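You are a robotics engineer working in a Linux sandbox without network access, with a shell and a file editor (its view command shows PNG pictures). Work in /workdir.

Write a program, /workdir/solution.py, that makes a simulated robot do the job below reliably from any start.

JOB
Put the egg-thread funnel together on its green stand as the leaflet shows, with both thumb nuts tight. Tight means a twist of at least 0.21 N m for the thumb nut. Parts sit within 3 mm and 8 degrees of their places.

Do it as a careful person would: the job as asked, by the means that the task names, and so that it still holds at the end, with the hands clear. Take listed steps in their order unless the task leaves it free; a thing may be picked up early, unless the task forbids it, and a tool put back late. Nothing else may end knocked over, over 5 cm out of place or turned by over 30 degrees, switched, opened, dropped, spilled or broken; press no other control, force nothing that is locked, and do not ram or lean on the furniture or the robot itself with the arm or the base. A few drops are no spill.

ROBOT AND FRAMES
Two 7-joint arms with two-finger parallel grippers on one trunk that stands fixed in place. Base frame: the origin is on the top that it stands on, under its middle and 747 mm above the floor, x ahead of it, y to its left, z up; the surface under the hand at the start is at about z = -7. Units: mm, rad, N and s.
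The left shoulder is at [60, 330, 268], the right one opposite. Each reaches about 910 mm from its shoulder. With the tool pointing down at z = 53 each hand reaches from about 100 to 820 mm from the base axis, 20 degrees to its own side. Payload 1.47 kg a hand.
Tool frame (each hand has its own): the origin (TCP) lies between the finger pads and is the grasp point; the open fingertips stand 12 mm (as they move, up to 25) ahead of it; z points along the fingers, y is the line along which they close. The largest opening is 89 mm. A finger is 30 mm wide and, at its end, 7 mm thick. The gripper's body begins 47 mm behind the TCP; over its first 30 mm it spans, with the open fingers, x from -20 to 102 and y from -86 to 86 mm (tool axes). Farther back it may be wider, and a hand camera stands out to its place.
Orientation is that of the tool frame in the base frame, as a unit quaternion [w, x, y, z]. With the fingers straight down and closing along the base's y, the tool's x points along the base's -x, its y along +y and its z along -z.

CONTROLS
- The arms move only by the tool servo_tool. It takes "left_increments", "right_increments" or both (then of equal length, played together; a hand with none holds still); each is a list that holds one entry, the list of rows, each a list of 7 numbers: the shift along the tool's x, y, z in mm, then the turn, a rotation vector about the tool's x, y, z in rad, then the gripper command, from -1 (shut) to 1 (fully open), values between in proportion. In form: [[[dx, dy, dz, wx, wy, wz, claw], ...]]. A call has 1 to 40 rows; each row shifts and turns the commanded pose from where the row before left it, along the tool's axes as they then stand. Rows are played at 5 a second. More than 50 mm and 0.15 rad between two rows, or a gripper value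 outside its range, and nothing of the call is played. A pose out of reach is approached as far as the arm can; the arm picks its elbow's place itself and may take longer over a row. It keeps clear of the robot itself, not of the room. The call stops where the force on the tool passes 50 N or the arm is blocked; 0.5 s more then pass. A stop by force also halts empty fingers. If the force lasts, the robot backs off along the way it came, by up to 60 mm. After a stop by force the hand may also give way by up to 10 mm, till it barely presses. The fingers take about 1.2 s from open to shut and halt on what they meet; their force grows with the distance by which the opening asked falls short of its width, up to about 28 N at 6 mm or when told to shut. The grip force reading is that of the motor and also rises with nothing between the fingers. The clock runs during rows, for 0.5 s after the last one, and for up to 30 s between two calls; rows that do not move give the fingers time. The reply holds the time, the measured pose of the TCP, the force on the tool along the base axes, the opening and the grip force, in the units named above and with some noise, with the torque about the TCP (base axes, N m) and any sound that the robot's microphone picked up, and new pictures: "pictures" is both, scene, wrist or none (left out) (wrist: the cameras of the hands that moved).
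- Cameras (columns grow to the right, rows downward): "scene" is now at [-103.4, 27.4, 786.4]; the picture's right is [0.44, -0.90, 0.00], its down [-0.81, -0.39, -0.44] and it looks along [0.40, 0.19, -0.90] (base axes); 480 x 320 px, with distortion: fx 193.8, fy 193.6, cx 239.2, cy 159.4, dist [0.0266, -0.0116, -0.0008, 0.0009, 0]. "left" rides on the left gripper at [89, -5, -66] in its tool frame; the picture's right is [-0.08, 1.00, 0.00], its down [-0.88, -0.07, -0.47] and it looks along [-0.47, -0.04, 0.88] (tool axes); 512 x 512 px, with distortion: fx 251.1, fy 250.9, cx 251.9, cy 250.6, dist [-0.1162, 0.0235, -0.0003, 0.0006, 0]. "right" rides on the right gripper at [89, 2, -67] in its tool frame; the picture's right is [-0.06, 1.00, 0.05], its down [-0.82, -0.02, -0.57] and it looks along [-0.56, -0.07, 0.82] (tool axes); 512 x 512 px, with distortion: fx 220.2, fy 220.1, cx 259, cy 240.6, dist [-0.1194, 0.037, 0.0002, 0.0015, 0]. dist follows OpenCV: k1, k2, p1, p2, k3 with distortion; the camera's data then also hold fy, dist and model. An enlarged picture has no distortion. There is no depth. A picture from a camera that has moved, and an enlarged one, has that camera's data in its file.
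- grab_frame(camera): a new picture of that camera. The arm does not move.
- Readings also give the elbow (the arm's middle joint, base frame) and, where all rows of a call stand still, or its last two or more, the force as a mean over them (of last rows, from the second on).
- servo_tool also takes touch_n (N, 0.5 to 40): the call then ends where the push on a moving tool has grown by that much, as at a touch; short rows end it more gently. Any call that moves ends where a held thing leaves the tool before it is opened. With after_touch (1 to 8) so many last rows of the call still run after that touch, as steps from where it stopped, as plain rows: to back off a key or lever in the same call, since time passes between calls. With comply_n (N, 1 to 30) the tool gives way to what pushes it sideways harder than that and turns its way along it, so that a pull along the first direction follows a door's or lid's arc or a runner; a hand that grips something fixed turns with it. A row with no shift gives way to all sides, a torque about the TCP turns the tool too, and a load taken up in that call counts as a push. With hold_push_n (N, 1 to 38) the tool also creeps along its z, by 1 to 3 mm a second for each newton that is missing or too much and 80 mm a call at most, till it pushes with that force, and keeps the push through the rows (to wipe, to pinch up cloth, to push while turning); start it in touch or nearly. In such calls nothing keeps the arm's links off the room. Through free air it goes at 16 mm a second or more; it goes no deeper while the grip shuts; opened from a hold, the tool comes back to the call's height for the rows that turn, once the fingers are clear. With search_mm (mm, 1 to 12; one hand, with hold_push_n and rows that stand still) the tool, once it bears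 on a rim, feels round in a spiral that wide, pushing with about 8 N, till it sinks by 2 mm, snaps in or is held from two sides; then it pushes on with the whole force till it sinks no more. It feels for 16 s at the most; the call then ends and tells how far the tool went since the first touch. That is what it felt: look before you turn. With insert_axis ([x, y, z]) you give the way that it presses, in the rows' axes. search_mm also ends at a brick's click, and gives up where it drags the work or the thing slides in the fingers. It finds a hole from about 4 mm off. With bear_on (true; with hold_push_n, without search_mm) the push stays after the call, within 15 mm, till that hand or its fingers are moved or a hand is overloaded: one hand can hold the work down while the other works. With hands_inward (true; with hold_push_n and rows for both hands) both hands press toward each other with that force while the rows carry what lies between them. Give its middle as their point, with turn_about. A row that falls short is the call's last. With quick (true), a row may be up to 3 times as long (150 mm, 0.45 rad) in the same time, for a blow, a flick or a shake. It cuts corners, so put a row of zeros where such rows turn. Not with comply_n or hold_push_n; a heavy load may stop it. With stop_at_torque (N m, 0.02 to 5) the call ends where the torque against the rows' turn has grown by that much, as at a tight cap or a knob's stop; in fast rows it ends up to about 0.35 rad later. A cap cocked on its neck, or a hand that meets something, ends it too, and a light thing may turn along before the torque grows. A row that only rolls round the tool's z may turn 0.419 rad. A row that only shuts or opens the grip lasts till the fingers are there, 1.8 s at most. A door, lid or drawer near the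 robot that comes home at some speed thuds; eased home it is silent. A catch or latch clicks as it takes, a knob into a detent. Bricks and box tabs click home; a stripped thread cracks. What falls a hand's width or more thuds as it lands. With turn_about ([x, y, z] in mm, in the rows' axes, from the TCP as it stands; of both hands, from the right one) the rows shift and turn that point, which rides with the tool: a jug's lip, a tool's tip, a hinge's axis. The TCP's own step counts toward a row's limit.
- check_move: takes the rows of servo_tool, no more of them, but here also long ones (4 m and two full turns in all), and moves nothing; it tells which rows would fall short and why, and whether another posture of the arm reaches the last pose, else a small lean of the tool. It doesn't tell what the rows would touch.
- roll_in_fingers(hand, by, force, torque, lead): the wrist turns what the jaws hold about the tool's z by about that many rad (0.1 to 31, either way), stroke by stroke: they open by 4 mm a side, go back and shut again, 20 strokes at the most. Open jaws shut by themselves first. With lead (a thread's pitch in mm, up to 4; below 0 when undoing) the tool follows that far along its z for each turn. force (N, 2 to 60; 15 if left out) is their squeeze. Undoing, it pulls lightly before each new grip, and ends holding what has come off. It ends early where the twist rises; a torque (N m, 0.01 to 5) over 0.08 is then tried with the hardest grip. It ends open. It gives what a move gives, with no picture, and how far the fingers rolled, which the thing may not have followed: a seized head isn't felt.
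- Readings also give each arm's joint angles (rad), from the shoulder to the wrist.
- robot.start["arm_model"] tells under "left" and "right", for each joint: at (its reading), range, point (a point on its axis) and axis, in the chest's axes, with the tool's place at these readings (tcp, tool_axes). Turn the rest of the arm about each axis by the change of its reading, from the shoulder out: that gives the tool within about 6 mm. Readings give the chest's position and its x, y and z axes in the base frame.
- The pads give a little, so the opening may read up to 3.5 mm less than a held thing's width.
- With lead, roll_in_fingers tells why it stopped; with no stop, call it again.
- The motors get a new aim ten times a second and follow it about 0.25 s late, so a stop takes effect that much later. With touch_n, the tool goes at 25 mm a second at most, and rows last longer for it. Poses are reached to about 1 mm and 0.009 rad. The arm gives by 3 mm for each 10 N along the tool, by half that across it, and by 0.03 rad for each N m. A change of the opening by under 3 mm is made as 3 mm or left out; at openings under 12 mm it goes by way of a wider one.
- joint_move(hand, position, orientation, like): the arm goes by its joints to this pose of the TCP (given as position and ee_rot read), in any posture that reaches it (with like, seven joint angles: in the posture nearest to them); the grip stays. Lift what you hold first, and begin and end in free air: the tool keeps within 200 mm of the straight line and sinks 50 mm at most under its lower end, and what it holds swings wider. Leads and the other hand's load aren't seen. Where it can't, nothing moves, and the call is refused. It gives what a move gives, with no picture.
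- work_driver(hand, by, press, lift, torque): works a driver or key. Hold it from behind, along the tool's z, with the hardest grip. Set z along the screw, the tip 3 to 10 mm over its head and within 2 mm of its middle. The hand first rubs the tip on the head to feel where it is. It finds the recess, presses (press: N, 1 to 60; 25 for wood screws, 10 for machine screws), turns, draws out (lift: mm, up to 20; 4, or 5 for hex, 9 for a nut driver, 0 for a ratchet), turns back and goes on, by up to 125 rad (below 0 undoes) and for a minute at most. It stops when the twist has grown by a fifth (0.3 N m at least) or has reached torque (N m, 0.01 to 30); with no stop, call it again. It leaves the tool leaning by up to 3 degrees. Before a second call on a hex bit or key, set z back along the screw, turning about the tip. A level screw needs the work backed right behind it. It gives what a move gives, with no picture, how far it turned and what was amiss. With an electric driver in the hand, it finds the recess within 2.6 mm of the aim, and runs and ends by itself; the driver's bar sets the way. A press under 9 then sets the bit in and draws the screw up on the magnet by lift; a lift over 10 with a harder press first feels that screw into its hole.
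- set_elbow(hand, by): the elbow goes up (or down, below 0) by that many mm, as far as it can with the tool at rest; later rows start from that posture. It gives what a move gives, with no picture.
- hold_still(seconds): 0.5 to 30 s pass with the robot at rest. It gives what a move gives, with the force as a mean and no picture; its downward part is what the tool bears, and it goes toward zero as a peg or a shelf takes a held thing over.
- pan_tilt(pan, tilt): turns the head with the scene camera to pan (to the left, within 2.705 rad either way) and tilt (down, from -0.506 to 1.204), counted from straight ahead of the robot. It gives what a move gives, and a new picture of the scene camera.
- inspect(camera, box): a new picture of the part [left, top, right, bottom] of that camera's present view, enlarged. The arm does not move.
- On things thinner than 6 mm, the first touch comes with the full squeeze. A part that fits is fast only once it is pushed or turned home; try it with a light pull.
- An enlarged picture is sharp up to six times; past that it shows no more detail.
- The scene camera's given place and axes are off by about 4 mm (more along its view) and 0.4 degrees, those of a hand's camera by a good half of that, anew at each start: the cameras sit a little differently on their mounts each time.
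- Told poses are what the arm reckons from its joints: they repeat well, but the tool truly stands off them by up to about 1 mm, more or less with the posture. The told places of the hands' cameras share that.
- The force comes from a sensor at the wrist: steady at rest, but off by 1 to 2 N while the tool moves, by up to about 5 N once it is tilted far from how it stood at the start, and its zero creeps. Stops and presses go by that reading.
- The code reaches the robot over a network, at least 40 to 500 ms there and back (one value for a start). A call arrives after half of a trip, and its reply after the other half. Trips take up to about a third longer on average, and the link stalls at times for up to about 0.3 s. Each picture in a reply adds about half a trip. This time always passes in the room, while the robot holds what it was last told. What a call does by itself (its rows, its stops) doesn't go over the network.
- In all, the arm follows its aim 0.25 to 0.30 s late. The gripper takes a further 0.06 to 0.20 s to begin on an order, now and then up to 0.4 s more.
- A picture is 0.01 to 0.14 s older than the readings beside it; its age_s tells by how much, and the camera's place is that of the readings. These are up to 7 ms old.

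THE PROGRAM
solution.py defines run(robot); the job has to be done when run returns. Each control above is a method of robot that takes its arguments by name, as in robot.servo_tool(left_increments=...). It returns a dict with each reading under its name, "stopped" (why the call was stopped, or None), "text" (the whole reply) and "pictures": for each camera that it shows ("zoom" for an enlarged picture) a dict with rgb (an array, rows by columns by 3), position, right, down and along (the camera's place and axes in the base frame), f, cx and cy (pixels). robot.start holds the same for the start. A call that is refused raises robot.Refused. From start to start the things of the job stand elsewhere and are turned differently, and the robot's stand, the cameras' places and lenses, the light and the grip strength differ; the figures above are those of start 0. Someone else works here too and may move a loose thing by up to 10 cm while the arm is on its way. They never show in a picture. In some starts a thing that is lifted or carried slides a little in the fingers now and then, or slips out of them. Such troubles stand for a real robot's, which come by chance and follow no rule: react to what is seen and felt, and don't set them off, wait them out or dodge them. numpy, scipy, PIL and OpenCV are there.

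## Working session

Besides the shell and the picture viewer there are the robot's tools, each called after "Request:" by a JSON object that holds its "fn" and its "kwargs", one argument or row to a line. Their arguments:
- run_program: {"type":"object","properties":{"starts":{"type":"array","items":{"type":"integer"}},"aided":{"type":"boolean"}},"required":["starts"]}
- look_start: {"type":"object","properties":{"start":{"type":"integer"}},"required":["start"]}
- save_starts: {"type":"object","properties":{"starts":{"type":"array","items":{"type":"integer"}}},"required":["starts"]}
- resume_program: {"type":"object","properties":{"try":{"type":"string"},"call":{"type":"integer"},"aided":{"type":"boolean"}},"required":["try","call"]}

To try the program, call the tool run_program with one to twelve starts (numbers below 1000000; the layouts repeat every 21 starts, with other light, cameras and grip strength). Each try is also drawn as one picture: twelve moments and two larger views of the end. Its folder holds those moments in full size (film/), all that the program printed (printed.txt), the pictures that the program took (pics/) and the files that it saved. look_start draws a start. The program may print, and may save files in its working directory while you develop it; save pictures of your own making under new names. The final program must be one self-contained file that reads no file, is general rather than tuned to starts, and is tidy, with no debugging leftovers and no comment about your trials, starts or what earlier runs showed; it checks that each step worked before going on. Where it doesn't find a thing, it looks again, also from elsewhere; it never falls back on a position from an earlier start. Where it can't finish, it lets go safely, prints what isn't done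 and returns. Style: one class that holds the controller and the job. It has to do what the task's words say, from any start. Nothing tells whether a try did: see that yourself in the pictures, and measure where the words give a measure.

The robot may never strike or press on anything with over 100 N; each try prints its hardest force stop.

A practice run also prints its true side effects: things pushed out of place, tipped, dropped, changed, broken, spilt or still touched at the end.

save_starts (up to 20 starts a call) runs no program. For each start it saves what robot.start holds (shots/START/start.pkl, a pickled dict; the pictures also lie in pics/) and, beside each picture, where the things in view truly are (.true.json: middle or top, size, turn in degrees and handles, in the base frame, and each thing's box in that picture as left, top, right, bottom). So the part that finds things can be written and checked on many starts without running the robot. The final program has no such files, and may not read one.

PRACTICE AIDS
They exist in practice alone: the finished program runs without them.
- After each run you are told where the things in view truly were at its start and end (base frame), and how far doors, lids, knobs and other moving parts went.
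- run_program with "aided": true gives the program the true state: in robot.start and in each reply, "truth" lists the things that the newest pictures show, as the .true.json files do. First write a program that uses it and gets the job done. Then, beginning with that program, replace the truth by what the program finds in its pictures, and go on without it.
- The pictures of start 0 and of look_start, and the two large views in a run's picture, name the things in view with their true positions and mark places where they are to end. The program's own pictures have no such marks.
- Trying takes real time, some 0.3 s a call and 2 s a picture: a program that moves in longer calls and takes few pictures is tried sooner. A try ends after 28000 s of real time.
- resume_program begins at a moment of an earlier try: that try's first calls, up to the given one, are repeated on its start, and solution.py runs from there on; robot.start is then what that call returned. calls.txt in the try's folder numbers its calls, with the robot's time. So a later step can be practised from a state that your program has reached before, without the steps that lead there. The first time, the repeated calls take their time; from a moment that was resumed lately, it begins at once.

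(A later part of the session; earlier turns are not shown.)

```bash
cd /workdir && cat src/a_geometry.py src/b_arm.py src/c_things.py
```

```text
"""Puts the egg-thread funnel together on its stand.

Every thing is a solid model that is found in the hand cameras' pictures by its colours and then
fitted to their edges. The same models keep the arms clear and show which grips will do.
Lengths are in mm, angles in rad, and a pose is a 4 x 4 matrix.
"""
from collections import namedtuple
from contextlib import suppress
from itertools import compress, islice, product
from types import SimpleNamespace

import cv2
import numpy as np
from scipy import ndimage
from scipy.spatial.transform import Rotation

HANDS = ("left", "right")
UP = np.array([0.0, 0.0, 1.0])


# Vectors and poses

def norm(v):
    return np.sqrt(dot(v, v))


def dot(a, b):
    return np.einsum("...i,...i", a, b)


def unit(v):
    return v / np.maximum(norm(v), 1e-9)[..., None]


def cross(a, b):
    return a[..., [1, 2, 0]] * b[..., [2, 0, 1]] - a[..., [2, 0, 1]] * b[..., [1, 2, 0]]


def shift(x=0.0, y=0.0, z=0.0):
    """Poses that shift by these amounts, which may be arrays."""
    offset = np.stack(np.broadcast_arrays(x, y, z), -1)
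    poses = np.tile(np.eye(4), offset.shape[:-1] + (1, 1))
    poses[..., :3, 3] = offset
    return poses


def turn(x=0.0, y=0.0, z=0.0):
    """Poses that turn by this rotation vector, whose parts may be arrays."""
    vector = np.stack(np.broadcast_arrays(x, y, z), -1)
    poses = np.tile(np.eye(4), vector.shape[:-1] + (1, 1))
    poses[..., :3, :3] = Rotation.from_rotvec(vector.reshape(-1, 3)).as_matrix().reshape(vector.shape + (3,))
    return poses


def inverse(pose):
    return np.linalg.inv(pose)


def turn_vector(pose):
    return Rotation.from_matrix(pose[..., :3, :3]).as_rotvec()


def placed(pose, points):
    return points @ np.swapaxes(pose[..., :3, :3], -1, -2) + pose[..., None, :3, 3]


def local(pose, points):
    return (points - pose[:3, 3]) @ pose[:3, :3]


def grid(*axes):
    """All combinations of these values, one flat array for each."""
    return [values.ravel() for values in np.meshgrid(*axes, indexing="ij")]


# Solids: a shape is a list of bands, upright prisms with round corners that may flare or be holes.
# "drawn" names the edges that show: the lower rim (0), the upper one (1), the sides (s), only as an outline (o).

Band = namedtuple("Band", "length width corner z0 z1 x y flare hole drawn", defaults=(0, 0, 0, False, "01s"))


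def disc(diameter, z0, z1, **more):
    return Band(diameter, diameter, diameter / 2, z0, z1, **more)


def band_distance(band, points):
    z = points[..., 2]
    flare = band.flare * np.clip((z - band.z0) / (band.z1 - band.z0), 0, 1) if band.flare else 0
    dx = np.abs(points[..., 0] - band.x) - band.length / 2 + band.corner
    dy = np.abs(points[..., 1] - band.y) - band.width / 2 + band.corner
    side = box_distance(dx, dy) - band.corner - flare
    return box_distance(side, np.maximum(band.z0 - z, z - band.z1))


def box_distance(a, b):
    return np.sqrt(np.maximum(a, 0) ** 2 + np.maximum(b, 0) ** 2) + np.minimum(np.maximum(a, b), 0)


def distance(shape, points, holes=False):
    """Signed distances of points from a shape, whose holes count as filled unless asked for."""
    gap = np.min([band_distance(band, points) for band in shape if not band.hole], axis=0)
    for band in shape:
        if holes and band.hole:
            gap = np.maximum(gap, -band_distance(band._replace(z0=band.z0 - 1, z1=band.z1 + 1), points))
    return gap


def bounds(shape):
    middle = np.array([(band.x, band.y, (band.z0 + band.z1) / 2) for band in shape])
    half = np.array([(band.length, band.width, band.z1 - band.z0) for band in shape]) / 2
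    half[:, :2] += [[max(band.flare, 0)] for band in shape]
    return (middle - half).min(0), (middle + half).max(0)


def rim(band, step):
    """Points round the foot of a band, and their outward normals."""
    straight = np.array([band.length, band.width]) / 2 - band.corner
    count = max(int(np.ceil(np.pi / 2 * band.corner / step)), 0 if straight.any() else 4)
    points, normals = [], []
    for k, side in enumerate(np.array([(1, 0), (0, 1), (-1, 0), (0, -1)])):
        along = np.array([-side[1], side[0]])
        half = abs(straight @ along)
        n = int(np.ceil(2 * half / step))
        run = ((2 * np.arange(n) + 1) / max(n, 1) - 1) * half
        angle = (k + (np.arange(count) + 0.5) / max(count, 1)) * np.pi / 2
        points += [side * straight + run[:, None] * along, np.tile((side + along) * straight, (count, 1))]
        normals += [np.tile(side, (n, 1)), np.c_[np.cos(angle), np.sin(angle)]]
    normals = np.pad(np.vstack(normals), ((0, 0), (0, 1)))
    points = np.pad(np.vstack(points), ((0, 0), (0, 1))) + [band.x, band.y, band.z0]
    return points + band.corner * normals, normals


def skin(shape, step):
    """Points on the upper and lower rims of a shape's solid bands."""
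    points = []
    for band in shape:
        if not band.hole:
            foot, normals = rim(band, step)
            points += [foot, foot + band.flare * normals + (band.z1 - band.z0) * UP]
    return np.vstack(points)


def clearance(balls, solids, horizon=60.0):
    """For each set of balls (sets, balls, xyz and radius) its least distance from the (shape, pose) pairs."""
    centres, radii = balls[..., :3].reshape(-1, 3), balls[..., 3].ravel()
    gaps = np.full(len(radii), horizon)
    spread = radii.max(initial=0) + horizon
    low, high = centres.min(0, initial=np.inf) - spread, centres.max(0, initial=-np.inf) + spread
    for shape, pose in solids:
        first, last = bounds(shape)
        middle = placed(pose, (first + last) / 2)[0]
        half = np.abs(pose[:3, :3]) @ (last - first) / 2
        if np.all(middle + half > low) and np.all(middle - half < high):
            reach = np.abs(centres - middle) - half
            near = np.flatnonzero(np.maximum(np.maximum(reach[:, 0], reach[:, 1]), reach[:, 2]) - radii < horizon)
            gaps[near] = np.minimum(gaps[near], distance(shape, local(pose, centres[near])) - radii[near])
    return gaps.reshape(balls.shape[:-1]).min(-1)


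def ball_clearance(balls, others):
    """For each set of balls its least distance from the other balls (one set for all, or one each)."""
    a, b = balls[..., :3], others[..., :3]
    squares = dot(a, a)[..., None] + dot(b, b)[..., None, :] - 2 * a @ np.swapaxes(b, -1, -2)
    return (np.sqrt(np.maximum(squares, 0)) - balls[..., 3:] - others[..., None, :, 3]).min((-1, -2))


def carried(poses, balls):
    centres = placed(poses, balls[:, :3])
    return np.concatenate([centres, np.broadcast_to(balls[:, 3:], centres.shape[:-1] + (1,))], -1)


# The arms

Chain = namedtuple("Chain", "shoulder first zero limits upper fore hand side bends")
JOINT_WEIGHTS = np.array([1, 1, 0.8, 0.8, 0.5, 0.6, 0.3])
LONGEST_HOP = np.array([1.3, 1.3, 1.3, 1.3, 1.3, 1.3, 1.8])
EASY_BENDS = np.array([(-0.85, 2.15), (-0.5, 2.0), (-0.1, 1.65), (-0.7, 2.55), (-0.2, 2.2)])


def other_hand(hand):
    return HANDS[hand == "left"]


def twist(before, axis, after):
    return np.arctan2(dot(cross(axis, before), after), dot(before, after))


def spin(v, axis, angle):
    return np.cos(angle)[..., None] * v + np.sin(angle)[..., None] * cross(axis, v)


def make_chain(model, chest):
    """An arm's lengths and joint zeros, and how it bends for each distance from shoulder to wrist."""
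    points, axes = np.array(model["point"]) + chest, unit(np.array(model["axis"]))
    tool = np.array(model["tool_axes"])
    row = np.vstack([(1, 0, 0), axes, tool[0]])

    def link(along, across, offset):
        return np.array([axes[along], cross(axes[along], axes[across])]) @ offset

    chain = Chain(points[0], axes[0], np.array(model["at"]) - twist(row[:-2], row[1:-1], row[2:]),
                  np.array(model["range"]), link(2, 3, points[3] - points[0]), link(4, 3, points[4] - points[3]),
                  link(6, 5, np.array(model["tcp"]) + chest - points[4]), np.sign(axes[6] @ tool[2]), None)
    joints = np.zeros((200, 7))
    joints[:, 3] = np.linspace(chain.limits[3, 1], 0.42, 200)
    a, _, wrist, _ = forward(chain, joints)
    out = unit(wrist - chain.shoulder)
    aside = cross(a[4], out)
    return chain._replace(bends=[norm(wrist - chain.shoulder)] + [dot(a[i], v) for i in (3, 5) for v in (out, aside)])


def forward(chain, joints):
    """Joint axes (1 to 7), elbows, wrists and tool poses of these postures."""
    angles = np.atleast_2d(joints) - chain.zero
    a = [np.tile(axis, (len(angles), 1)) for axis in ((1.0, 0.0, 0.0), chain.first)]
    for i in range(7):
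        a.append(spin(a[i], a[i + 1], angles[:, i]))
    elbow = chain.shoulder + chain.upper[0] * a[3] + chain.upper[1] * cross(a[3], a[4])
    wrist = elbow + chain.fore[0] * a[5] + chain.fore[1] * cross(a[5], a[4])
    tool = shift(*(wrist + chain.hand[0] * a[7] + chain.hand[1] * cross(a[7], a[6])).T)
    tool[:, :3, :3] = np.stack([a[8], chain.side * cross(a[7], a[8]), chain.side * a[7]], -1)
    return a, elbow, wrist, tool


def postures(chain, tool):
    """Postures that reach a tool pose, spread over the last joint's range and round the elbow's circle."""
    a7, a8 = chain.side * tool[:3, 2], tool[:3, 0]

    def wrists(last):
        a6 = spin(a8, a7, chain.zero[6] - last)
        reach = tool[:3, 3] - chain.hand[0] * a7 - chain.hand[1] * cross(a7, a6) - chain.shoulder
        out = unit(reach)
        aside = a6 - dot(a6, out)[:, None] * out
        bend = [np.interp(norm(reach), chain.bends[0], part, np.nan, np.nan)[:, None] for part in chain.bends[1:]]
        return a6, out, unit(aside), bend, bend[2][:, 0] * dot(out, a6), bend[3][:, 0] * norm(aside)

    last, swivel = np.linspace(*chain.limits[6], 72), np.linspace(0.05, np.pi - 0.05, 21)
    steady, swaying = wrists(last)[4:]
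    misfit = steady[:, None] + swaying[:, None] * np.cos(swivel)
    i, j = np.nonzero(misfit[:-1] * misfit[1:] < 0)
    roots = last[i] + (last[1] - last[0]) * misfit[i, j] / (misfit[i, j] - misfit[i + 1, j])
    direct = np.abs(steady) < np.abs(swaying)
    last, swivel = np.r_[roots, last[direct]], np.r_[swivel[j], np.arccos(-steady[direct] / swaying[direct])]
    a6, out, aside, bend, _, _ = wrists(np.tile(last, 2))
    aside = spin(aside, out, np.r_[swivel, -swivel])
    a3, a5 = bend[0] * out + bend[1] * aside, bend[2] * out + bend[3] * aside
    a2 = unit(cross(chain.first, a3))
    row = np.concatenate([np.stack(np.broadcast_arrays((1, 0, 0), chain.first, way * a2, a3, cross(out, aside), a5, a6,
                                                       a7, a8), 1) for way in (1, -1)])
    middle = chain.limits.mean(1)
    joints = (twist(row[:, :-2], row[:, 1:-1], row[:, 2:]) + chain.zero - middle + np.pi) % (2 * np.pi) - np.pi + middle
    return joints[np.all((joints > chain.limits[:, 0]) & (joints < chain.limits[:, 1]), 1)]


def strain(chain, joints):
    """How far postures are from the easy ones, which have the elbow up and room in every joint."""
    room = np.minimum(joints - chain.limits[:, 0], chain.limits[:, 1] - joints)
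    cramped = np.maximum(0.25 - room, 0) ** 2 @ (20, 20, 20, 100, 20, 20, 20)
    return joints[:, 2] ** 2 + 0.25 * joints[:, 4] ** 2 + cramped + 3 * (joints[:, 5] < 0.1)


def apart(joints, others):
    return norm((joints - others) * JOINT_WEIGHTS)


def unlike(chain, joints, like):
    """How much postures differ from another one, by the elbow's place and the wrist's joints."""
    moved = norm(forward(chain, joints)[1] - forward(chain, like)[1])
    return moved / 250 + norm((np.atleast_2d(joints) - like) * [0.15, 0.15, 0.15, 0, 0.5, 0.5, 0.5])


def nearest(chain, tool, like):
    """The posture for a tool pose that the arm would come to from a like one, or None."""
    joints = postures(chain, tool)
    cost = unlike(chain, joints, like)
    return joints[cost.argmin()] if np.any(cost < 1.2) else None


def easy_postures(sweep, lean, bend, tilt=0.0, roll=0.0):
    """Postures with the arm in an upright plane and the tool tilted in it from straight down."""
    return np.stack(np.broadcast_arrays(sweep, lean, 0, bend, 0, np.pi - lean - bend + tilt, roll), -1)


def arm_balls(chain, joints):
    """Balls round the column and upper arm, balls round the forearm and wrist, and the tool poses."""
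    a, elbow, wrist, tool = forward(chain, joints)
    a2, upper, a4, fore, a6, ahead = (chain.side * axis for axis in a[2:8])
    shoulder, flange = chain.shoulder + 0 * elbow, tool[:, :3, 3] - 150 * ahead
    inner = [(shoulder - drop * UP, 50) for drop in range(0, 280, 35)]
    inner += [(shoulder + 45 * a2, 52), (shoulder + 85 * a2, 50), (shoulder + 85 * a2 + 60 * upper, 48),
              (shoulder + 50 * a2 + 120 * upper, 48), (shoulder + 180 * upper, 48), (shoulder + 235 * upper, 48),
              (elbow, 50), (elbow - 70 * a4, 48), (elbow + 70 * a4, 48)]
    outer = [(wrist - 270 * fore, 70), (wrist - 200 * fore, 50), (wrist - 140 * fore, 46), (wrist - 80 * fore, 52),
             (wrist + 40 * a6, 42), (wrist - 40 * a6, 42), (wrist, 42),
             (flange - 97 * ahead, 44), (flange - 50 * ahead, 42), (flange - 5 * ahead, 40)]
    inner, outer = (np.stack([np.c_[centre, np.full(len(centre), radius)] for centre, radius in balls], 1)
                    for balls in (inner, outer))
    return inner, outer, tool


def fingertip(opening):
    """How far the fingertips stand ahead of the TCP."""
    return np.sqrt(55 ** 2 - (opening / 2 - 9) ** 2) - 29.9


def finger_balls(opening):
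    """Small balls that fill both fingers, with points on their sharp edges, in the tool's frame."""
    rows = [grid(np.linspace(-11.5, 11.5, 5), 3.5, np.linspace(3.5, 38, 7), 3.5),
            grid(np.linspace(-11.5, 11.5, 5), 8.5, np.linspace(17.5, 38, 4), 3.5),
            grid(np.linspace(-15, 15, 7), (0, 7), 0, 0), grid((-15, 15), (0, 7), (5, 10, 15), 0),
            grid((-8, 8), 11, 46, 8), grid((-6, 6), 19, 54, 8), grid((-6, 6), 26, 62, 9)]
    x, y, back, radius = np.concatenate(rows, 1)
    return np.vstack([np.c_[x, side * (opening / 2 + y), fingertip(opening) - back, radius] for side in (1, -1)])


def palm_balls(opening):
    """Balls round the gripper's knuckles and body, and last its camera, in the tool's frame."""
    knuckle = 48 + 0.3 * opening
    return np.array([(0, y, -58, 14) for y in (-knuckle, knuckle)] + [(0, y, -68, 22) for y in (-34, -12, 12, 34)]
                    + [(0, -26, -95, 32), (0, 26, -95, 32), (0, 0, -130, 44), (-36, 0, -92, 22),
                       (50, 0, -115, 20), (75, 0, -95, 18), (94, 0, -73, 20)], float)


def hand_balls(opening):
    return np.vstack([finger_balls(opening), palm_balls(opening)])


def gripping_balls(opening, width):
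    """Balls round a hand that shuts from an opening to a width."""
    return np.vstack([finger_balls(opening), finger_balls(width), palm_balls(opening) + (0, 0, 0, 3)])


# The things: each has its origin in the middle of its underside and its length along x

Kind = namedtuple("Kind", "name shape colour grain rests grip", defaults=(None,))
Grip = namedtuple("Grip", "width heights depths yaws shifts pitches corners skews squeezed",
                  defaults=(2, (0, -10, 10, -25, 25), (0, 0.14, 0.3, 0.45, 0.6, -0.14, -0.3), (0,), (0,), 0))
Step = namedtuple("Step", "kind host seat entry drop")
Move = namedtuple("Move", "hand hold pose opening way joints cost")
HOVER, CLEAR, PATIENCE = 81, 30, 900
FEELING = (0, 0, 0), (1.5, 0, 0), (-1.5, 0, 0), (0, 1.5, 0), (0, -1.5, 0), (0, 0, 0.013), (0, 0, -0.013)
THREAD, THREAD_PITCH, STROKE = 8, 1.25, 2.6
SNUG, TIGHT, FIRM = 0.2, 0.27, 0.44  # N m
STUDS, SPOUT_HOLES = (-106, 106), (-46, -23, 0, 23, 46)
PINS = (55, 31), (55, -31), (-55, 31), (-55, -31), (79, 0), (-79, 0)


def strip(thickness):
    return [Band(244, 56, 15, 0, thickness)] + [disc(9, 0, thickness, x=x, hole=True) for x in STUDS]


def post(x):
    return [disc(32, 15, 18.5, x=x), disc(20, 18.5, 94, x=x), disc(20, 94, 95, x=x, flare=-1, drawn=""),
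            disc(8, 95, 116.8, x=x, drawn="s"), disc(8, 116.8, 118, x=x, flare=-1.2, drawn="1")]


def pin(x, y):
    return [disc(6, 15, 19, x=x, y=y, drawn="s"), disc(6, 19, 23, x=x, y=y, flare=-1.6, drawn="1")]


FLAT, HANGING, LYING, TOPPLING = shift((0, -4, -20, -29), 0, (0, 5.5, 1.7, 30.5)) @ turn(y=(0, 0.17, 1.385, 2.2))
TABLE = Kind("table", [Band(820, 1290, 0, -30, 0)], "table", 30, [FLAT])
LEAFLET = Kind("leaflet", [Band(420, 297, 0, -1, 0, drawn="1")]
               + [Band(420, 260 - depth, 0, -depth, -1, y=25 - depth / 2, drawn="") for depth in (45, 90, 135, 180)],
               "pale", 24, [shift(z=132.5) @ turn(x=1.103)])
STAND = Kind("stand", [Band(270, 110, 5, 4.5, 8.5), Band(266, 106, 4, 0, 15, drawn="")]
             + [band for x in STUDS for band in post(x)] + [band for place in PINS for band in pin(*place)],
             "green", 12, [FLAT])
RACK = Kind("spout rack", [Band(192, 52, 2, 0, 36)], "wood", 12, [FLAT, shift(z=26) @ turn(x=np.pi / 2)])
REST = Kind("plate rest", [Band(162, 140, 0, 0, 4, drawn="1")]
            + [Band(12, 140, 0, 4, 18, x=x, drawn="1") for x in (-75, 75)], "wood", 12, [FLAT])
PAN = Kind("drip pan", [Band(150, 54, 5, 0, 26), Band(145, 49, 0, 2.5, 26, hole=True, drawn="1")],
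           "pale", 9, [FLAT], Grip(54, (17,), (8, 2)))
PLATE = Kind("spout plate", strip(8) + [disc(9.4, 0, 8, x=x, hole=True) for x in SPOUT_HOLES],
             "pale", 9, [FLAT, shift(z=18)], Grip(56, (4,), (12, 7, 2.4)))
GASKET = Kind("gasket", strip(4) + [Band(120, 40, 0, 0, 4, hole=True)],
              "red", 9, [FLAT, shift(z=18)], Grip(56, (2,), (8, 4, 0.6), squeezed=45))
FUNNEL = Kind("funnel", strip(2) + [Band(125, 45, 3, 2, 60), Band(120, 40, 0, 0, 60, hole=True)],
              "copper", 9, [FLAT], Grip(45, (46,), (11, 0)))
SIEVE = Kind("sieve", [Band(117, 37, 3, 0, 25, drawn="0"), Band(130, 50, 5, 25, 36),
                       Band(114, 34, 0, 2, 36, hole=True, drawn="1")], "pale", 9, [FLAT], Grip(50, (30.5,), (7, 3)))
LID = Kind("lid", [Band(112, 32, 2, 0, 7, drawn=""), Band(130, 50, 5, 7, 10), disc(20, 10, 29, drawn="s"),
                   disc(20, 29, 32, flare=-3)], "copper", 9, [FLAT],
           Grip(20, (22,), (7, 3), 12, (0,), corners=(0, -7, 7)))
NUT = Kind("thumb nut", [disc(17.8, 0, 7, drawn="0s"), disc(8.3, 0, 5, hole=True, drawn="0"),
                         disc(29.8, 7, 18, drawn="01so"), disc(29.8, 18, 20, flare=-2, drawn="1o")],
           "black", 6, [FLAT, *shift((-10, -13, 0), 0, (7.2, 15, 20)) @ turn(y=(0.9, 1.5, np.pi))],
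           Grip(30, (14, 10), (8, 3), 16, (0,), np.arange(-13, 14) * 0.2, (0, -7, 7)))
SPOUT = Kind("spout", [disc(3.2, 0, 21, flare=2.8, drawn="0s"), disc(8.8, 21, 30, drawn="s"), disc(15.85, 30, 41),
                       disc(10.8, 32, 41, hole=True, drawn="1")],
             "brass", 4.5, [LYING, HANGING, TOPPLING, shift(z=41) @ turn(y=np.pi)],
             Grip(16, (35.5, 32), (3.7,), 8, (0,), np.arange(-19, 20) * 0.135, (0, -6, 6, -10.4, 10.4),
                  (0, 0.4, -0.4, 0.9, -0.9)))
INVENTORY = [LEAFLET, STAND, GASKET, FUNNEL, PLATE, RACK, REST, PAN, SIEVE, LID] + 2 * [NUT] + 5 * [SPOUT]

# The leaflet's steps: a part's seat on its host, how far above it the part enters, and from how high it may slide home
STEPS = ([Step(PAN, STAND, shift(z=15), 103, 2), Step(PLATE, STAND, shift(z=95), 23, 3)]
         + [Step(SPOUT, PLATE, shift(x, 0, -22), 30, 19) for x in SPOUT_HOLES]
         + [Step(GASKET, STAND, shift(z=103), 15, 17), Step(FUNNEL, STAND, shift(z=107), 11, 3)]
         + [Step(NUT, STAND, shift(x, 0, 110), THREAD, 10) for x in STUDS]
         + [Step(SIEVE, FUNNEL, shift(z=35), 25, 3), Step(LID, SIEVE, shift(z=29), 7, 2.5)])

# The least and the most brightness, warmth and greenness of each colour, counted from the table's
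COLOURS = {"table": ((-0.3, -0.05, -0.03), (0.3, 0.05, 0.03)), "green": ((-1.1, -0.2, 0.1), (0.0, 0.25, 0.4)),
           "pale": ((-0.7, 0.22, -0.13), (0.7, 0.52, 0.07)), "black": ((-2.5, 0.05, -0.13), (-0.85, 0.4, 0.02)),
           "wood": ((-0.9, 0.62, -0.12), (0.3, 1.3, 0.12)), "copper": ((-1.7, 0.7, -0.35), (-0.25, 2.2, 0.15)),
           "red": ((-1.0, 0.85, -1.2), (-0.2, 2.4, -0.18)), "brass": ((-1.8, 0.45, 0.0), (-0.1, 1.5, 0.3))}

MAST = [disc(107, -20, 2), disc(101, 0, 46), disc(90, 46, 64), disc(70, 64, 90), Band(203, 54, 5, 87, 107, x=-28),
        Band(80, 44, 20, 107, 900, x=-40)]
MAST_BALLS = np.array([(0, 0, 15, 58), (45, 0, 100, 38), (0, 0, 85, 42), (-60, 0, 100, 40)]
                      + [(-25, 0, z, 28) for z in range(130, 700, 35)], float)
ARM_FOOT = [Band(166, 136, 0, -20, 0, x=-6), disc(126, 0, 12), Band(50, 56, 0, 10, 55, x=-70)]
ARM_COLUMN = [disc(122, 0, 35), disc(133, 35, 320)]
WALLS = [Band(3000, 1000, 0, -1000, 2000, y=1145), Band(1000, 3000, 0, -1000, 2000, x=930)]
GROUND = [Band(4000, 4000, 0, -1000, 0)]
TALLEST, WHOLE_TABLE = 275, (400, 635)


def make_thing(kind, pose):
    return SimpleNamespace(kind=kind, pose=pose, support=0.0, shown=0, seated=False, tries=0)


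def middle(thing):
    return placed(thing.pose, np.mean(bounds(thing.kind.shape), 0))[0]


def lowest(thing):
    return placed(thing.pose, skin(thing.kind.shape, 12))[:, 2].min()


def is_round(kind):
    return kind is NUT or kind is SPOUT


def as_held(kind, opening):
    """A kind of part as it is between the fingers, which make a soft one narrower."""
    share = opening / kind.grip.width if kind.grip.squeezed else 1
    return kind._replace(shape=[band._replace(width=share * band.width, corner=share * band.corner)
                                for band in kind.shape])


def levelled(kind, pose):
    """A round thing's pose, rolled about its axis till its y is level."""
    if is_round(kind) and pose[2, 2] < 0.999:
        return pose @ turn(z=np.arctan2(-pose[2, 1], -pose[2, 0]))
    return pose


def tumbles(nut, ground):
    """Poses of a nut on each of its faces and turned every way, with its knob where it is and above the ground."""
    place = shift(*placed(nut.pose, 13 * UP)[0, :2], max(lowest(nut), ground))
    return [pose for rest in NUT.rests
            for pose in place @ turn(z=np.linspace(0, 2 * np.pi, 12 if abs(rest[2, 2]) < 0.9 else 1, False)) @ rest]


def holds(grip):
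    """Tool poses in a part's frame that grip it, and how much speaks against each."""
    x, z, yaw, pitch, corner, depth = grid(grip.shifts, grip.heights, np.linspace(0, 2 * np.pi, grip.yaws, False),
                                           grip.pitches, grip.corners, grip.depths)
    poses = shift(x, 0, z) @ turn(z=yaw) @ turn(x=np.pi) @ turn(y=pitch)
    costs = (np.abs(x) + np.abs(corner)) / 20 + np.abs(pitch) + (depth != grip.depths[0]) + 2 * (z != grip.heights[0])
    return poses @ shift(corner, 0, depth - fingertip(grip.width)), costs


def as_balls(kind):
    return np.pad(skin(kind.shape, 12), ((0, 0), (0, 1)))
```

```bash
cd /workdir && cat src/f_motion.py src/h_plan.py
```

```text
class FunnelAssembler:
    """Drives the robot through the job. A step that goes wrong raises RuntimeError and is tried again."""

    def __init__(self, robot):
        self.robot = robot
        self.readings = dict(robot.start)
        self.random = np.random.default_rng(0)
        self.arms = {hand: self.make_arm(hand) for hand in HANDS}
        self.table = shift(300, 0, 0)
        self.things, self.lost = [], []
        self.surveyed = self.stand_in_doubt = False
        self.attempt, self.failures = None, []

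    def make_arm(self, hand):
        tool = self.tool(hand)
        chain = make_chain(self.readings["arm_model"][hand], np.array(self.readings["chest position"]))
        camera = make_view(hand, self.readings["pictures"][hand])
        return SimpleNamespace(chain=chain, aim=tool, claw=1.0, load=None, grip=None, sure=False, way_out=None,
                               parks=None, park_balls=None, trail=[],
                               camera=camera, mount=inverse(tool) @ camera.eye, mount_error=shift())

    # Readings and plain moves

    def call(self, control, **arguments):
        reply = getattr(self.robot, control)(**arguments)
        self.readings.update(reply)
        return reply

    def tool(self, hand):
        pose = shift(*self.readings[hand + "_position"])
        pose[:3, :3] = Rotation.from_quat(np.roll(self.readings[hand + "_ee_rot"], -1)).as_matrix()
        return pose

    def joints(self, hand):
        return np.array(self.readings[hand + "_joint angles"])

    def opening(self, hand):
        return self.readings[hand + "_grip_width"]

    def rows(self, hand, goal, step):
        """Rows that lead in a straight line from the commanded pose to the goal."""
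        arm = self.arms[hand]
        change = inverse(arm.aim) @ goal
        offset, angle = change[:3, 3], turn_vector(change)
        count = int(np.clip(np.ceil(max(norm(offset) / step, norm(angle) / 0.14)), 1, 40))
        return [[*(offset @ turn(*angle * k / count)[:3, :3] / count).tolist(), *(angle / count).tolist(), arm.claw]
                for k in range(count)]

    def slide(self, hand, goal, step=20.0, slack=4.0, **limit):
        """Moves the tool straight to the goal, within a slack. Tells whether no limit of force stopped it short."""
        reply = self.call("servo_tool", **{hand + "_increments": [self.rows(hand, goal, step)]}, **limit)
        tool, why = self.tool(hand), reply["stopped"]
        error, turned = (tool - goal)[:3, 3], norm(turn_vector(inverse(goal) @ tool))
        self.arms[hand].aim = tool if why or norm(error) > slack or turned > 0.05 else shift(*0.3 * error) @ goal
        if why and "changed by as much" not in why and "torque grew" not in why:
            raise RuntimeError(f"the {hand} hand was stopped: {why}")
        if norm(error) > slack and not why:
            raise RuntimeError(f"the {hand} hand fell short")
        return not why

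    def move_joints(self, hand, pose, joints):
        arm, orientation = self.arms[hand], np.roll(Rotation.from_matrix(pose[:3, :3]).as_quat(), 1)
        reply = self.call("joint_move", hand=hand, position=pose[:3, 3].tolist(), orientation=orientation.tolist(),
                          like=joints.tolist())
        arm.aim = self.tool(hand) if reply["stopped"] else pose
        if reply["stopped"]:
            raise RuntimeError(f"the {hand} arm was stopped: {reply['stopped']}")
        if unlike(arm.chain, self.joints(hand), joints)[0] > 0.5:
            raise RuntimeError(f"the {hand} arm took another posture")

    def set_opening(self, hand, width):
        arm = self.arms[hand]
        arm.claw = float(np.clip(width / 44.4 - 1, -1, 1))
        self.call("servo_tool", **{hand + "_increments": [[[0.0] * 6 + [arm.claw]]]})

    # Keeping clear

    def solids(self, *but):
        """Everything that a hand may meet but the arms, as (shape, pose) pairs."""
        level = self.table[2, 3] if self.surveyed else 0.0
        fixed = [(MAST, shift()), (WALLS, self.table), (GROUND, shift(z=level))]
        fixed += [(ARM_FOOT, shift(*arm.chain.shoulder[:2])) for arm in self.arms.values()]
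        held = [arm.load for arm in self.arms.values()]
        return fixed + [(thing.kind.shape, thing.pose) for thing in self.things
                        if not any(thing is other for other in (*but, *held))]

    def body(self, hand, joints=None):
        """Balls round a whole arm and its hand."""
        inner, outer, tool = arm_balls(self.arms[hand].chain, self.joints(hand) if joints is None else joints)
        tool = self.tool(hand) if joints is None else tool[0]
        return np.vstack([inner[0], outer[0], carried(tool, hand_balls(self.opening(hand)))])

    def gaps(self, hand, joints, balls, solids, other):
        """The clearance of each posture, with these balls on the tool and the other arm's balls where given."""
        inner, outer, tool = arm_balls(self.arms[hand].chain, joints)
        far = np.concatenate([outer, carried(tool, balls)], 1)
        moving = np.concatenate([inner[:, 8:], far], 1)
        gaps = [clearance(moving, solids), ball_clearance(moving, other),
                ball_clearance(far[:, 10:], inner[:, :13]) + 5, ball_clearance(outer[:, 3:], inner[:, :13]) - 8]
        if not self.surveyed:
            gaps.append(np.min(far[..., 2] - far[..., 3], 1) - TALLEST)
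        return np.min(gaps, 0)

    def tool_balls(self, hand):
        """Balls round a hand as it is and round what it holds."""
        arm = self.arms[hand]
        balls = [finger_balls(self.opening(hand))[::3], palm_balls(self.opening(hand))]
        if arm.load:
            balls.append(carried(arm.grip, as_balls(arm.load.kind)))
        return np.vstack(balls)

    def route(self, hand, goal, margin):
        """Postures that lead from the arm's present one to the goal through free air, or None.

        Trees of ways grow from both ends, first toward likely stops and then at random, till they meet.
        """
        chain, ends = self.arms[hand].chain, np.array([self.joints(hand), goal])
        room = self.tool_balls(hand), self.solids(), self.body(other_hand(hand))
        end_gaps = self.gaps(hand, ends, *room)

        def advance(a, b):
            path = np.linspace(a, b, int(apart(a, b) / 0.04) + 2)
            need = np.minimum((end_gaps + 50 * apart(path[:, None], ends)).min(1) - 2, margin)
            free = self.gaps(hand, path, *room) >= need
            return b if free.all() else path[np.argmin(free) * 2 // 3]

        def grow(tree, target):
            way = min(tree, key=lambda way: apart(way[-1], target))
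            tree.append(way + [advance(way[-1], target)])
            return tree[-1]

        def shortened(way):
            dense = way[:1] + [joints for a, b in zip(way, way[1:]) for joints in np.linspace(a, b, 4)[1:]]
            kept = [0]
            while kept[-1] < len(dense) - 1:
                kept.append(next(k for k in range(len(dense) - 1, 0, -1)
                                 if k == kept[-1] + 1 or advance(dense[kept[-1]], dense[k]) is dense[k]))
            return [dense[k] for k in kept]

        lifted = [nearest(chain, shift(z=rise) @ forward(chain, end)[3][0], end)
                  for rise in (50, 110, 180, 260) for end in ends]
        sweep, form, roll = grid(np.arange(-2.4, 1.7, 0.4), range(len(EASY_BENDS)), ends[:, 6])
        easy = easy_postures(sweep, *EASY_BENDS[form].T, 0, roll)
        targets = [goal] + [joints for joints in lifted if joints is not None]
        distances = apart(easy[:, None], ends)
        targets += list(easy[np.argsort(distances @ [[1, 1, 3], [1, 3, 1]], 0)[:6].ravel()])
        targets += self.arms[hand].trail
        targets += list(np.clip(self.random.normal(np.tile(ends, (70, 1)), 0.6), *(0.95 * chain.limits.T)))
        trees = [[ends[0]]], [[ends[1]]]
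        for target, side in product(targets, (1, -1)):
            first = grow(trees[::side][0], target)
            second = grow(trees[::side][1], first[-1])
            if first[-1] is second[-1]:
                way = (first + second[-2::-1])[::side]
                return shortened(shortened(way[::-1])[::-1])[1:]
        return None

    def hop(self, hand, joints, refusals=2):
        """Takes an arm straight to a posture by its joints, in halves where that is a long way or is refused."""
        arm, start = self.arms[hand], self.joints(hand)
        tools = forward(arm.chain, np.linspace(start, joints, 8))[3]
        turning, heights = norm(turn_vector(inverse(tools[:-1]) @ tools[1:])).sum(), tools[:, 2, 3]
        if np.all(np.abs(joints - start) < LONGEST_HOP) and turning < 2.2 and heights.min() > heights[::7].min() - 35:
            try:
                return self.move_joints(hand, tools[-1], joints)
            except self.robot.Refused:
                refusals -= 1
        if refusals < 0:
            raise RuntimeError(f"the {hand} arm refuses its way")
        self.hop(hand, (start + joints) / 2, refusals)
        self.hop(hand, joints, refusals)

    def travel(self, hand, goal, may_clear=False):
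        """Takes an arm to a posture through free air, if allowed after sending the other arm out of its way."""
        arm, stops = self.arms[hand], self.route(hand, goal, 25) or self.route(hand, goal, 10)
        if not stops and may_clear:
            self.travel(other_hand(hand), self.arms[other_hand(hand)].parks[0])
            return self.travel(hand, goal)
        if not stops:
            raise RuntimeError(f"no free way for the {hand} arm")
        for joints in stops:
            arm.trail = [self.joints(hand)] + arm.trail[:7]
            self.hop(hand, joints)

    def choose_parks(self):
        """Gives each arm postures of rest, first those that are turned as far to its own side as there is room."""
        sweep, form = grid(np.arange(-2.4, 0.5, 0.2), range(3))
        choices = easy_postures(sweep, *EASY_BENDS[form].T)
        for hand, arm in self.arms.items():
            gaps = self.gaps(hand, choices, palm_balls(89), self.solids(), MAST_BALLS)
            order = np.argsort(3 * np.abs(sweep + 1.6) + form - np.minimum(gaps, 45))
            arm.parks = choices[order[:max(np.sum(gaps > 30), 1)]]
            inner, outer, tool = arm_balls(arm.chain, arm.parks)
            arm.park_balls = np.concatenate([inner, outer, carried(tool, palm_balls(89))], 1)

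    def park_gaps(self, hand, joints):
        """How far each park of the other arm is from this one in all of these postures."""
        inner, outer, tool = arm_balls(self.arms[hand].chain, joints)
        busy = np.concatenate([inner, outer, carried(tool, palm_balls(60))], 1)
        return ball_clearance(self.arms[other_hand(hand)].park_balls, busy.reshape(-1, 4))

    def park(self, hand, gaps=0.0):
        """Sends an arm to the best of its parks, given their gaps from the other arm's work."""
        arm = self.arms[hand]
        there = unlike(arm.chain, arm.parks, self.joints(hand)) < 0.3
        merit = np.minimum(gaps, 80) + 4 * np.minimum(gaps, 30) - 0.5 * np.arange(len(arm.parks))
        if not there[np.argmax(merit + 20 * there)]:
            self.travel(hand, arm.parks[np.argmax(merit)], may_clear=True)

    # Looking

    def view(self, camera, picture):
        balls = [self.body(hand)[:-2 if hand == camera else None] for hand in HANDS]
        loads = [(arm.load.kind.shape, self.tool(hand) @ arm.grip) for hand, arm in self.arms.items() if arm.load]
        view = make_view(camera, picture, np.vstack(balls + [MAST_BALLS]), loads)
        if camera in HANDS:
            view.eye = view.eye @ self.arms[camera].mount_error
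        return view

    def look(self, hand, thing=None):
        """A view from a hand's camera, enlarged round a thing if one is given and it is small in the picture."""
        arm = self.arms[hand]
        if thing:
            arm.camera.eye = self.tool(hand) @ arm.mount
            uv = pixels(arm.camera, placed(thing.pose, skin(thing.kind.shape, 10)))
            side = max(1.8 * np.ptp(uv, axis=0).max(), 90)
            if side < 300:
                corner = np.clip((uv.min(0) + uv.max(0) - side) / 2, 0, arm.camera.size - side)
                reply = self.call("inspect", camera=hand, box=np.r_[corner, corner + side].astype(int).tolist())
                return self.view(hand, reply["pictures"]["zoom"])
        return self.view(hand, self.call("grab_frame", camera=hand)["pictures"][hand])

    def find_table(self):
        pictures = [self.call("pan_tilt", pan=pan, tilt=1.1)["pictures"]["scene"] for pan in (-0.6, 0.6)]
        views = [self.view("scene", picture) for picture in pictures]
        for view in views:
            read_colours(view, self.table)
        found = search(TABLE, FLAT, views, shift(325), (225, 500), 1)
        if not found:
            raise RuntimeError("the table wasn't found")
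        self.table = found[0][1] @ turn(z=np.pi * (found[0][1][0, 0] < 0))

    def outlooks(self, hand, spots):
        """Random postures high over the table, their cameras' places, and which of the spots each would show."""
        arm, other = self.arms[hand], self.body(other_hand(hand))
        spans = (-2.4, 1.7), (-1.1, 0.3), (1.3, 2.6), (-0.6, 0.6), (-2.8, 2.8)
        joints = easy_postures(*(self.random.uniform(*span, 900) for span in spans))
        joints = joints[self.gaps(hand, joints, self.tool_balls(hand), self.solids(), other) > 30]
        inner, outer, tools = arm_balls(arm.chain, joints)
        eyes, shows = tools @ arm.mount, []
        for eye, balls in zip(eyes, np.concatenate([inner, outer], 1)):
            (x, y, z), way = local(eye, spots).T, eye[:3, 3] - spots
            shown = (np.abs(x) < 0.8 * z) & (np.abs(y + 0.3 * z) < 0.5 * z) & (norm(way) < 600)
            shown &= unit(way)[:, 2] > 0.72
            shown[shown] = ~behind_balls(eye[:3, 3], spots[shown], np.vstack([balls, other[:27], MAST_BALLS]), 8)
            shown[shown] = in_the_open(spots[shown], eye[:3, 3], self.screens())
            shows.append(shown)
        return joints, eyes[:, :3, 3], np.array(shows)

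    def tour(self, spots, thing=None):
        """Views from above, so chosen that the spots show from two sides, and enlarged round a thing if given."""
        worth, views = np.full(len(spots), 3.0), []
        for hand in HANDS:
            wanted = (spots[:, 1] > 0) | (hand == "right")
            if wanted @ worth <= 27:
                continue
            self.park(other_hand(hand))
            joints, eyes, shows = self.outlooks(hand, spots)
            shows &= wanted
            while (shows @ worth).max() > 27:
                best = np.argmax(shows @ worth / (3 + apart(joints, self.joints(hand))))
                seen = shows[best].copy()
                shows[norm(eyes - eyes[best]) < 120] &= ~seen
                with suppress(RuntimeError):
                    self.travel(hand, joints[best])
                    views.append(self.look(hand, thing))
                    worth[seen] //= 3
        return views

    def survey(self, area, radius):
        """Views of the part of the table that is within reach and in an area."""
        x, y = grid(np.linspace(-390, 390, 27), np.linspace(-625, 625, 43))
        spots = placed(self.table, np.c_[x, y, 0 * x + 8])
        reach = np.min([norm((spots - arm.chain.shoulder)[:, :2]) for arm in self.arms.values()], 0)
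        spots = spots[(reach < 680) & (reach > 65) & (norm(local(area, spots)) < radius)]
        for _ in range(7):
            spots[clearance(np.pad(spots, ((0, 0), (0, 1)))[:, None], self.screens()) < 0, 2] += 10
        return self.tour(spots)

    # Planning

    def columns(self):
        """The room round the arms' columns that the robot keeps the hands out of."""
        return [(ARM_COLUMN, shift(*arm.chain.shoulder[:2])) for arm in self.arms.values()]

    def misgivings(self, tools, *hands):
        """How often something has gone wrong for these hands at these tool poses; with another turn it counts less."""
        return sum((norm((tools - pose)[..., :3, 3]) < 30)
                   * np.where(norm((tools - pose)[..., :3, :3]).max(-1) < 0.25, 1, 0.3)
                   for hand, pose in self.failures if hand in hands)

    def stance(self, hand, path, solids):
        """The easiest clear postures along a straight path of tool poses and their cost, or None."""
        chain = self.arms[hand].chain
        joints = postures(chain, path[0])
        joints = joints[np.argsort(strain(chain, joints))[:60]]
        if not len(joints):
            return None
        room = palm_balls(60)[6:], solids, self.arms[other_hand(hand)].park_balls[0, :8]
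        gaps = self.gaps(hand, joints, *room)
        costs = strain(chain, joints) + 15 / np.maximum(gaps, 1)
        handicap = max(norm(path[0, :2, 3] - chain.shoulder[:2]) - 420, 0) / 100
        handicap += 2 * self.misgivings(path[0], hand) ** 2
        for first in joints[np.argsort(costs + 1000 * (gaps < 6))[:min(np.sum(gaps >= 6), 9):3]]:
            way = [first]
            for pose in path[1:]:
                way.append(nearest(chain, pose, way[-1]) if way[-1] is not None else None)
            if way[-1] is not None and np.abs(np.diff(way, axis=0)).max() < 0.5:
                way = np.array(way)
                gap = min(self.gaps(hand, way, *room).min(), self.park_gaps(hand, way).max() - 14)
                if gap >= 6:
                    return way, strain(chain, way).max() + 15 / gap + handicap + 3 * max(1.1 - way[:, 3].min(), 0)
        return None

    def grips(self, thing, skew):
        """Cost, tool pose and opening of each grip that has room at a thing, with the hand turned askew to it."""
        grip, near = thing.kind.grip, self.solids(thing) + self.columns()
        poses, costs = holds(grip)
        point = placed(thing.pose, grip.heights[0] * UP)[0]
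        tools = shift(*point) @ turn(z=skew) @ shift(*-point) @ thing.pose @ poses
        fits = clearance(carried(poses, finger_balls(grip.width + 1)), [(thing.kind.shape, FLAT)]) > -0.5
        fits &= (tools[:, 2, 2] < -0.35) & (np.abs(tools[:, 2, 1]) < 0.3)
        if not fits.any():
            return []
        choices, tools, costs = [], tools[fits], (costs + 2 * self.misgivings(tools, *HANDS))[fits] + 6 * abs(skew)
        for play, cost in ((16, 0), (8, 1.5), (28, 1.5), (44, 2))[:4 if skew else 2]:
            balls = carried(tools, gripping_balls(grip.width + play, grip.width))
            fingers = carried(tools, finger_balls(grip.width + play))
            clear = (clearance(balls, near) > 1.2) & (clearance(fingers, [(thing.kind.shape, thing.pose)]) > 2.5)
            total = costs + cost + 5 / np.maximum(clearance(balls, near[:2] + near[3:]), 1)
            choices += [(total[i], tools[i], grip.width + play) for i in np.flatnonzero(clear)]
        return sorted(choices, key=lambda choice: choice[0])

    def grasps(self, thing):
        """Ways to pick a thing up, roughly the best first. What it seems to cut into must have been pushed aside."""
        solids = self.solids(thing)
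        around = [solid for solid in solids if clearance(carried(thing.pose, as_balls(thing.kind)), [solid]) > -3]
        for cost, tool, opening in (choice for skew in thing.kind.grip.skews for choice in self.grips(thing, skew)):
            hold, balls = inverse(thing.pose) @ tool, gripping_balls(opening, thing.kind.grip.width)
            load = carried(inverse(hold), as_balls(thing.kind))
            for way in HOVER * unit(np.array([UP, UP - tool[:3, 2], -tool[:3, 2]])):
                path = shift(*np.outer(way, np.linspace(0, 1, 10))) @ tool
                if (clearance(carried(path[1:], balls), solids + self.columns()).min() > 2
                        and clearance(carried(path[1:], load), around).min() > -1.5):
                    for hand in HANDS:
                        found = self.stance(hand, path[::3], solids)
                        if found:
                            yield Move(hand, hold, thing.pose, opening, way, found[0], cost + found[1])
                    break

    def stroke(self, hand, joints, way=1):
        """How far an arm can roll its hand from a posture, to turn a nut down (1) or up (-1), with room to spare."""
        chain, angles, palm = self.arms[hand].chain, np.arange(-0.2, STROKE + 0.25, 0.1), palm_balls(46)
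        rolled = joints + np.outer(way * chain.side * angles, np.eye(7)[6])
        free = self.gaps(hand, rolled, palm, self.solids(), MAST_BALLS) > 6
        free &= clearance(carried(forward(chain, rolled)[3], palm), self.columns()) > 4
        free &= np.abs(rolled[:, 6]) < chain.limits[6, 1] - 0.3
        return max(angles[np.cumprod(free[1:]).sum() * free[0]] - 0.2, 0.4)

    def placing(self, thing, hand, hold, seats, entry, drop):
        """The best way to bring a thing that is held like this down to one of these seats, or None."""
        grip, solids = thing.kind.grip, self.solids(thing)
        opening = grip.width + (6 if thing.kind is SPOUT else 14)
        balls, near = gripping_balls(opening, grip.squeezed or grip.width), solids + self.columns()
        rises, best = np.arange(0, drop + 0.1, 1.5), None
        for seat in seats:
            clear = clearance(carried(shift(z=rises) @ seat @ hold, balls), near) > 0.7
            rise = rises[np.argmax(clear)]
            path = shift(z=np.linspace(rise, entry + CLEAR, 7)) @ seat @ hold
            if clear.any() and clearance(carried(path, balls), near).min() > 0.5:
                found = self.stance(hand, path[::3], solids)
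                cost = found and found[1] + rise / 6 + 0.1 * found[0][0, 6] ** 2
                if found and entry and thing.kind is NUT:
                    cost += 3 * (STROKE - self.stroke(hand, found[0][0]))
                if found and (best is None or cost < best.cost):
                    best = Move(hand, hold, seat, opening, rise * UP, found[0], cost)
        return best

    def seating(self, thing, hand, hold, step):
        """The best way to seat a part that is held like this, or None. A nut must lie on the tool's axis."""
        if step.kind is NUT and (hold[2, 2] > -0.995 or norm(hold[:2, 3]) > 3):
            return None
        yaws = np.linspace(0, 2 * np.pi, 16 if is_round(step.kind) else 2, False)
        seats = self.of_kind(step.host)[0].pose @ step.seat @ turn(z=yaws)
        return self.placing(thing, hand, hold, seats, step.entry, step.drop)

    def direct_grasp(self, thing, step, choices=4):
        """The best way to pick a part up from which it can go straight to its seat, or None."""
        plans = []
        for grasp in islice(self.grasps(thing), 60):
            seating = self.seating(thing, grasp.hand, grasp.hold, step)
            if seating:
                plans.append(grasp._replace(cost=grasp.cost + seating.cost))
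            if len(plans) == choices:
                break
        return min(plans, key=lambda plan: plan.cost, default=None)

    def free_spots(self, *but):
        """Poses on the table that are far from everything and easy to reach, the best first."""
        x, y = grid(np.arange(-360, 361, 30), np.arange(-570, 571, 30))
        spots = self.table @ shift(x, y)
        room = clearance(carried(spots, np.array([(0, 0, 10, 0)])), self.solids(*but)[:2] + self.screens(*but), 130)
        reach = np.array([norm((spots[:, :3, 3] - arm.chain.shoulder)[:, :2]) for arm in self.arms.values()])
        merit = room - 0.5 * np.abs(reach.min(0) - 370) - 0.2 * np.maximum(reach.max(0) - 650, 0)
        chosen = []
        for i in np.argsort(-merit)[:300]:
            if room[i] > 45 and all(norm((spots[i] - spot)[:3, 3]) > 100 for spot in chosen):
                chosen.append(spots[i])
        return chosen[:9]

    def laying_down(self, thing, hand, hold, step=None):
        """A way to lay a held thing on the table, or None.

        With a step it has to allow a new grip that serves the step; without one, the thing may lie on another face.
        """
        solids, held_at, best = self.solids(thing), thing.pose, None
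        for tried, (rest, spot) in enumerate(product(thing.kind.rests[:1 if step else 3], self.free_spots(thing))):
            rolls = turn(z=np.linspace(0, 2 * np.pi, 8 if rest[2, 2] < 0.9 else 1, False))
            poses = spot @ turn(z=np.linspace(0, 2 * np.pi, 8, False)) @ rest
            poses = poses[clearance(carried(poses, as_balls(thing.kind)), solids[:2] + solids[3:]) > 20]
            moves = filter(None, (self.placing(thing, hand, hold, pose @ rolls, 0, 4) for pose in poses))
            for move in sorted(moves, key=lambda move: move.cost)[:4]:
                thing.pose = levelled(thing.kind, move.pose)
                grasp = self.direct_grasp(thing, step, 2) if step else move
                thing.pose = held_at
                if grasp and (best is None or move.cost + grasp.cost < best.cost):
                    best = move._replace(cost=move.cost + grasp.cost)
            if best and (best.cost < 9 or tried >= 4):
                break
        return best

    def plan_grasp(self, thing, step):
        """A way to pick a part up, for its seat if that is easy enough and else for laying it down anew, or None."""
        grasp = self.direct_grasp(thing, step)
        if grasp is None or grasp.cost > 10:
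            others = sorted(islice(self.grasps(thing), 8), key=lambda move: move.cost)
            for purpose, other in product((step,) if grasp else (step, None), others):
                worth_it = grasp is None or other.cost < grasp.cost - 7
                if worth_it and self.laying_down(thing, other.hand, other.hold, purpose):
                    return other
        return grasp

    def prods(self, thing, opening, count=4000):
        """Those of so many random tool poses in which a fingertip would cut into a thing but nothing else."""
        yaw, pitch, roll = (self.random.uniform(*span, count) for span in ((0, 2 * np.pi), (-0.3, 1.3), (-0.6, 0.6)))
        tools = turn(z=yaw) @ turn(x=np.pi + roll) @ turn(y=pitch)
        corners = placed(tools, np.array(grid((-15, 15), (-opening / 2 - 4, opening / 2 + 4), fingertip(opening))).T)
        spots = self.random.normal(self.random.choice(placed(thing.pose, skin(thing.kind.shape, 12)), count), 5)
        spots[:, 2] = lowest(thing) + 2 + self.random.exponential(3, count)
        tools = shift(*(spots - corners[np.arange(count), corners[..., 2].argmin(1)]).T) @ tools
        tools = tools[clearance(carried(tools, finger_balls(opening)), [(thing.kind.shape, thing.pose)], 0.0) < -3]
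        return tools[clearance(carried(tools, hand_balls(opening)), self.solids(thing) + self.columns(), 2.0) > 1]

    def pushes(self, thing, opening):
        """Tool poses beside a thing with level shifts that push it, first in the directions with the most room."""
        near, own, balls = self.solids(thing) + self.columns(), [(thing.kind.shape, thing.pose)], hand_balls(opening)
        rims = carried(shift(z=3) @ thing.pose, as_balls(thing.kind))
        prods = np.concatenate([self.prods(thing, opening)[:200] for _ in range(15)])
        aheads = turn(z=self.random.uniform(0, 1) + np.linspace(0, 2 * np.pi, 40, False))[:, :3, 0]
        aheads = aheads[np.all(np.abs(local(self.table, middle(thing) + 130 * aheads)[:, :2]) < WHOLE_TABLE, 1)]
        tracks = shift(*(aheads.T[..., None] * np.arange(0, 250, 7)))
        rooms = clearance(carried(tracks, rims), near[:2] + near[3:])
        prospects = np.max(rooms + 6 * np.minimum.accumulate(rooms, 1) - np.arange(tracks.shape[1]), 1)
        for track in tracks[np.argsort(-prospects)[:8 + thing.tries], :11]:
            tools = np.concatenate([inverse(back) @ prods for back in track[1:4]])
            tools = tools[clearance(carried(tools, finger_balls(opening)), own, 3.0) > 1.5]
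            for tool in tools[clearance(carried(tools, balls), near, 2.0) > 1][:30]:
                steps = np.cumprod(clearance(carried(track @ tool, balls), near, 2.0) > 1).sum()
                if steps > 4:
                    yield tool, track[steps - 1]

    def plan_push(self, thing, opening):
        """A way to reach in beside a thing that has no room for a grip, and the shift that pushes it out."""
        for tool, push in self.pushes(thing, opening):
            way = -HOVER * tool[:3, 2]
            path = shift(*np.outer(way, np.linspace(0, 1, 10))) @ tool
            if clearance(carried(path, hand_balls(opening)), self.solids() + self.columns()).min() > 1:
                for hand in HANDS:
                    found = self.stance(hand, np.array([push @ tool, *path[::3]]), self.solids(thing))
                    if found and found[1] < 8:
                        return Move(hand, inverse(thing.pose) @ tool, thing.pose, opening, way, *found), push
        raise RuntimeError(f"no grip for the {thing.kind.name}")
```

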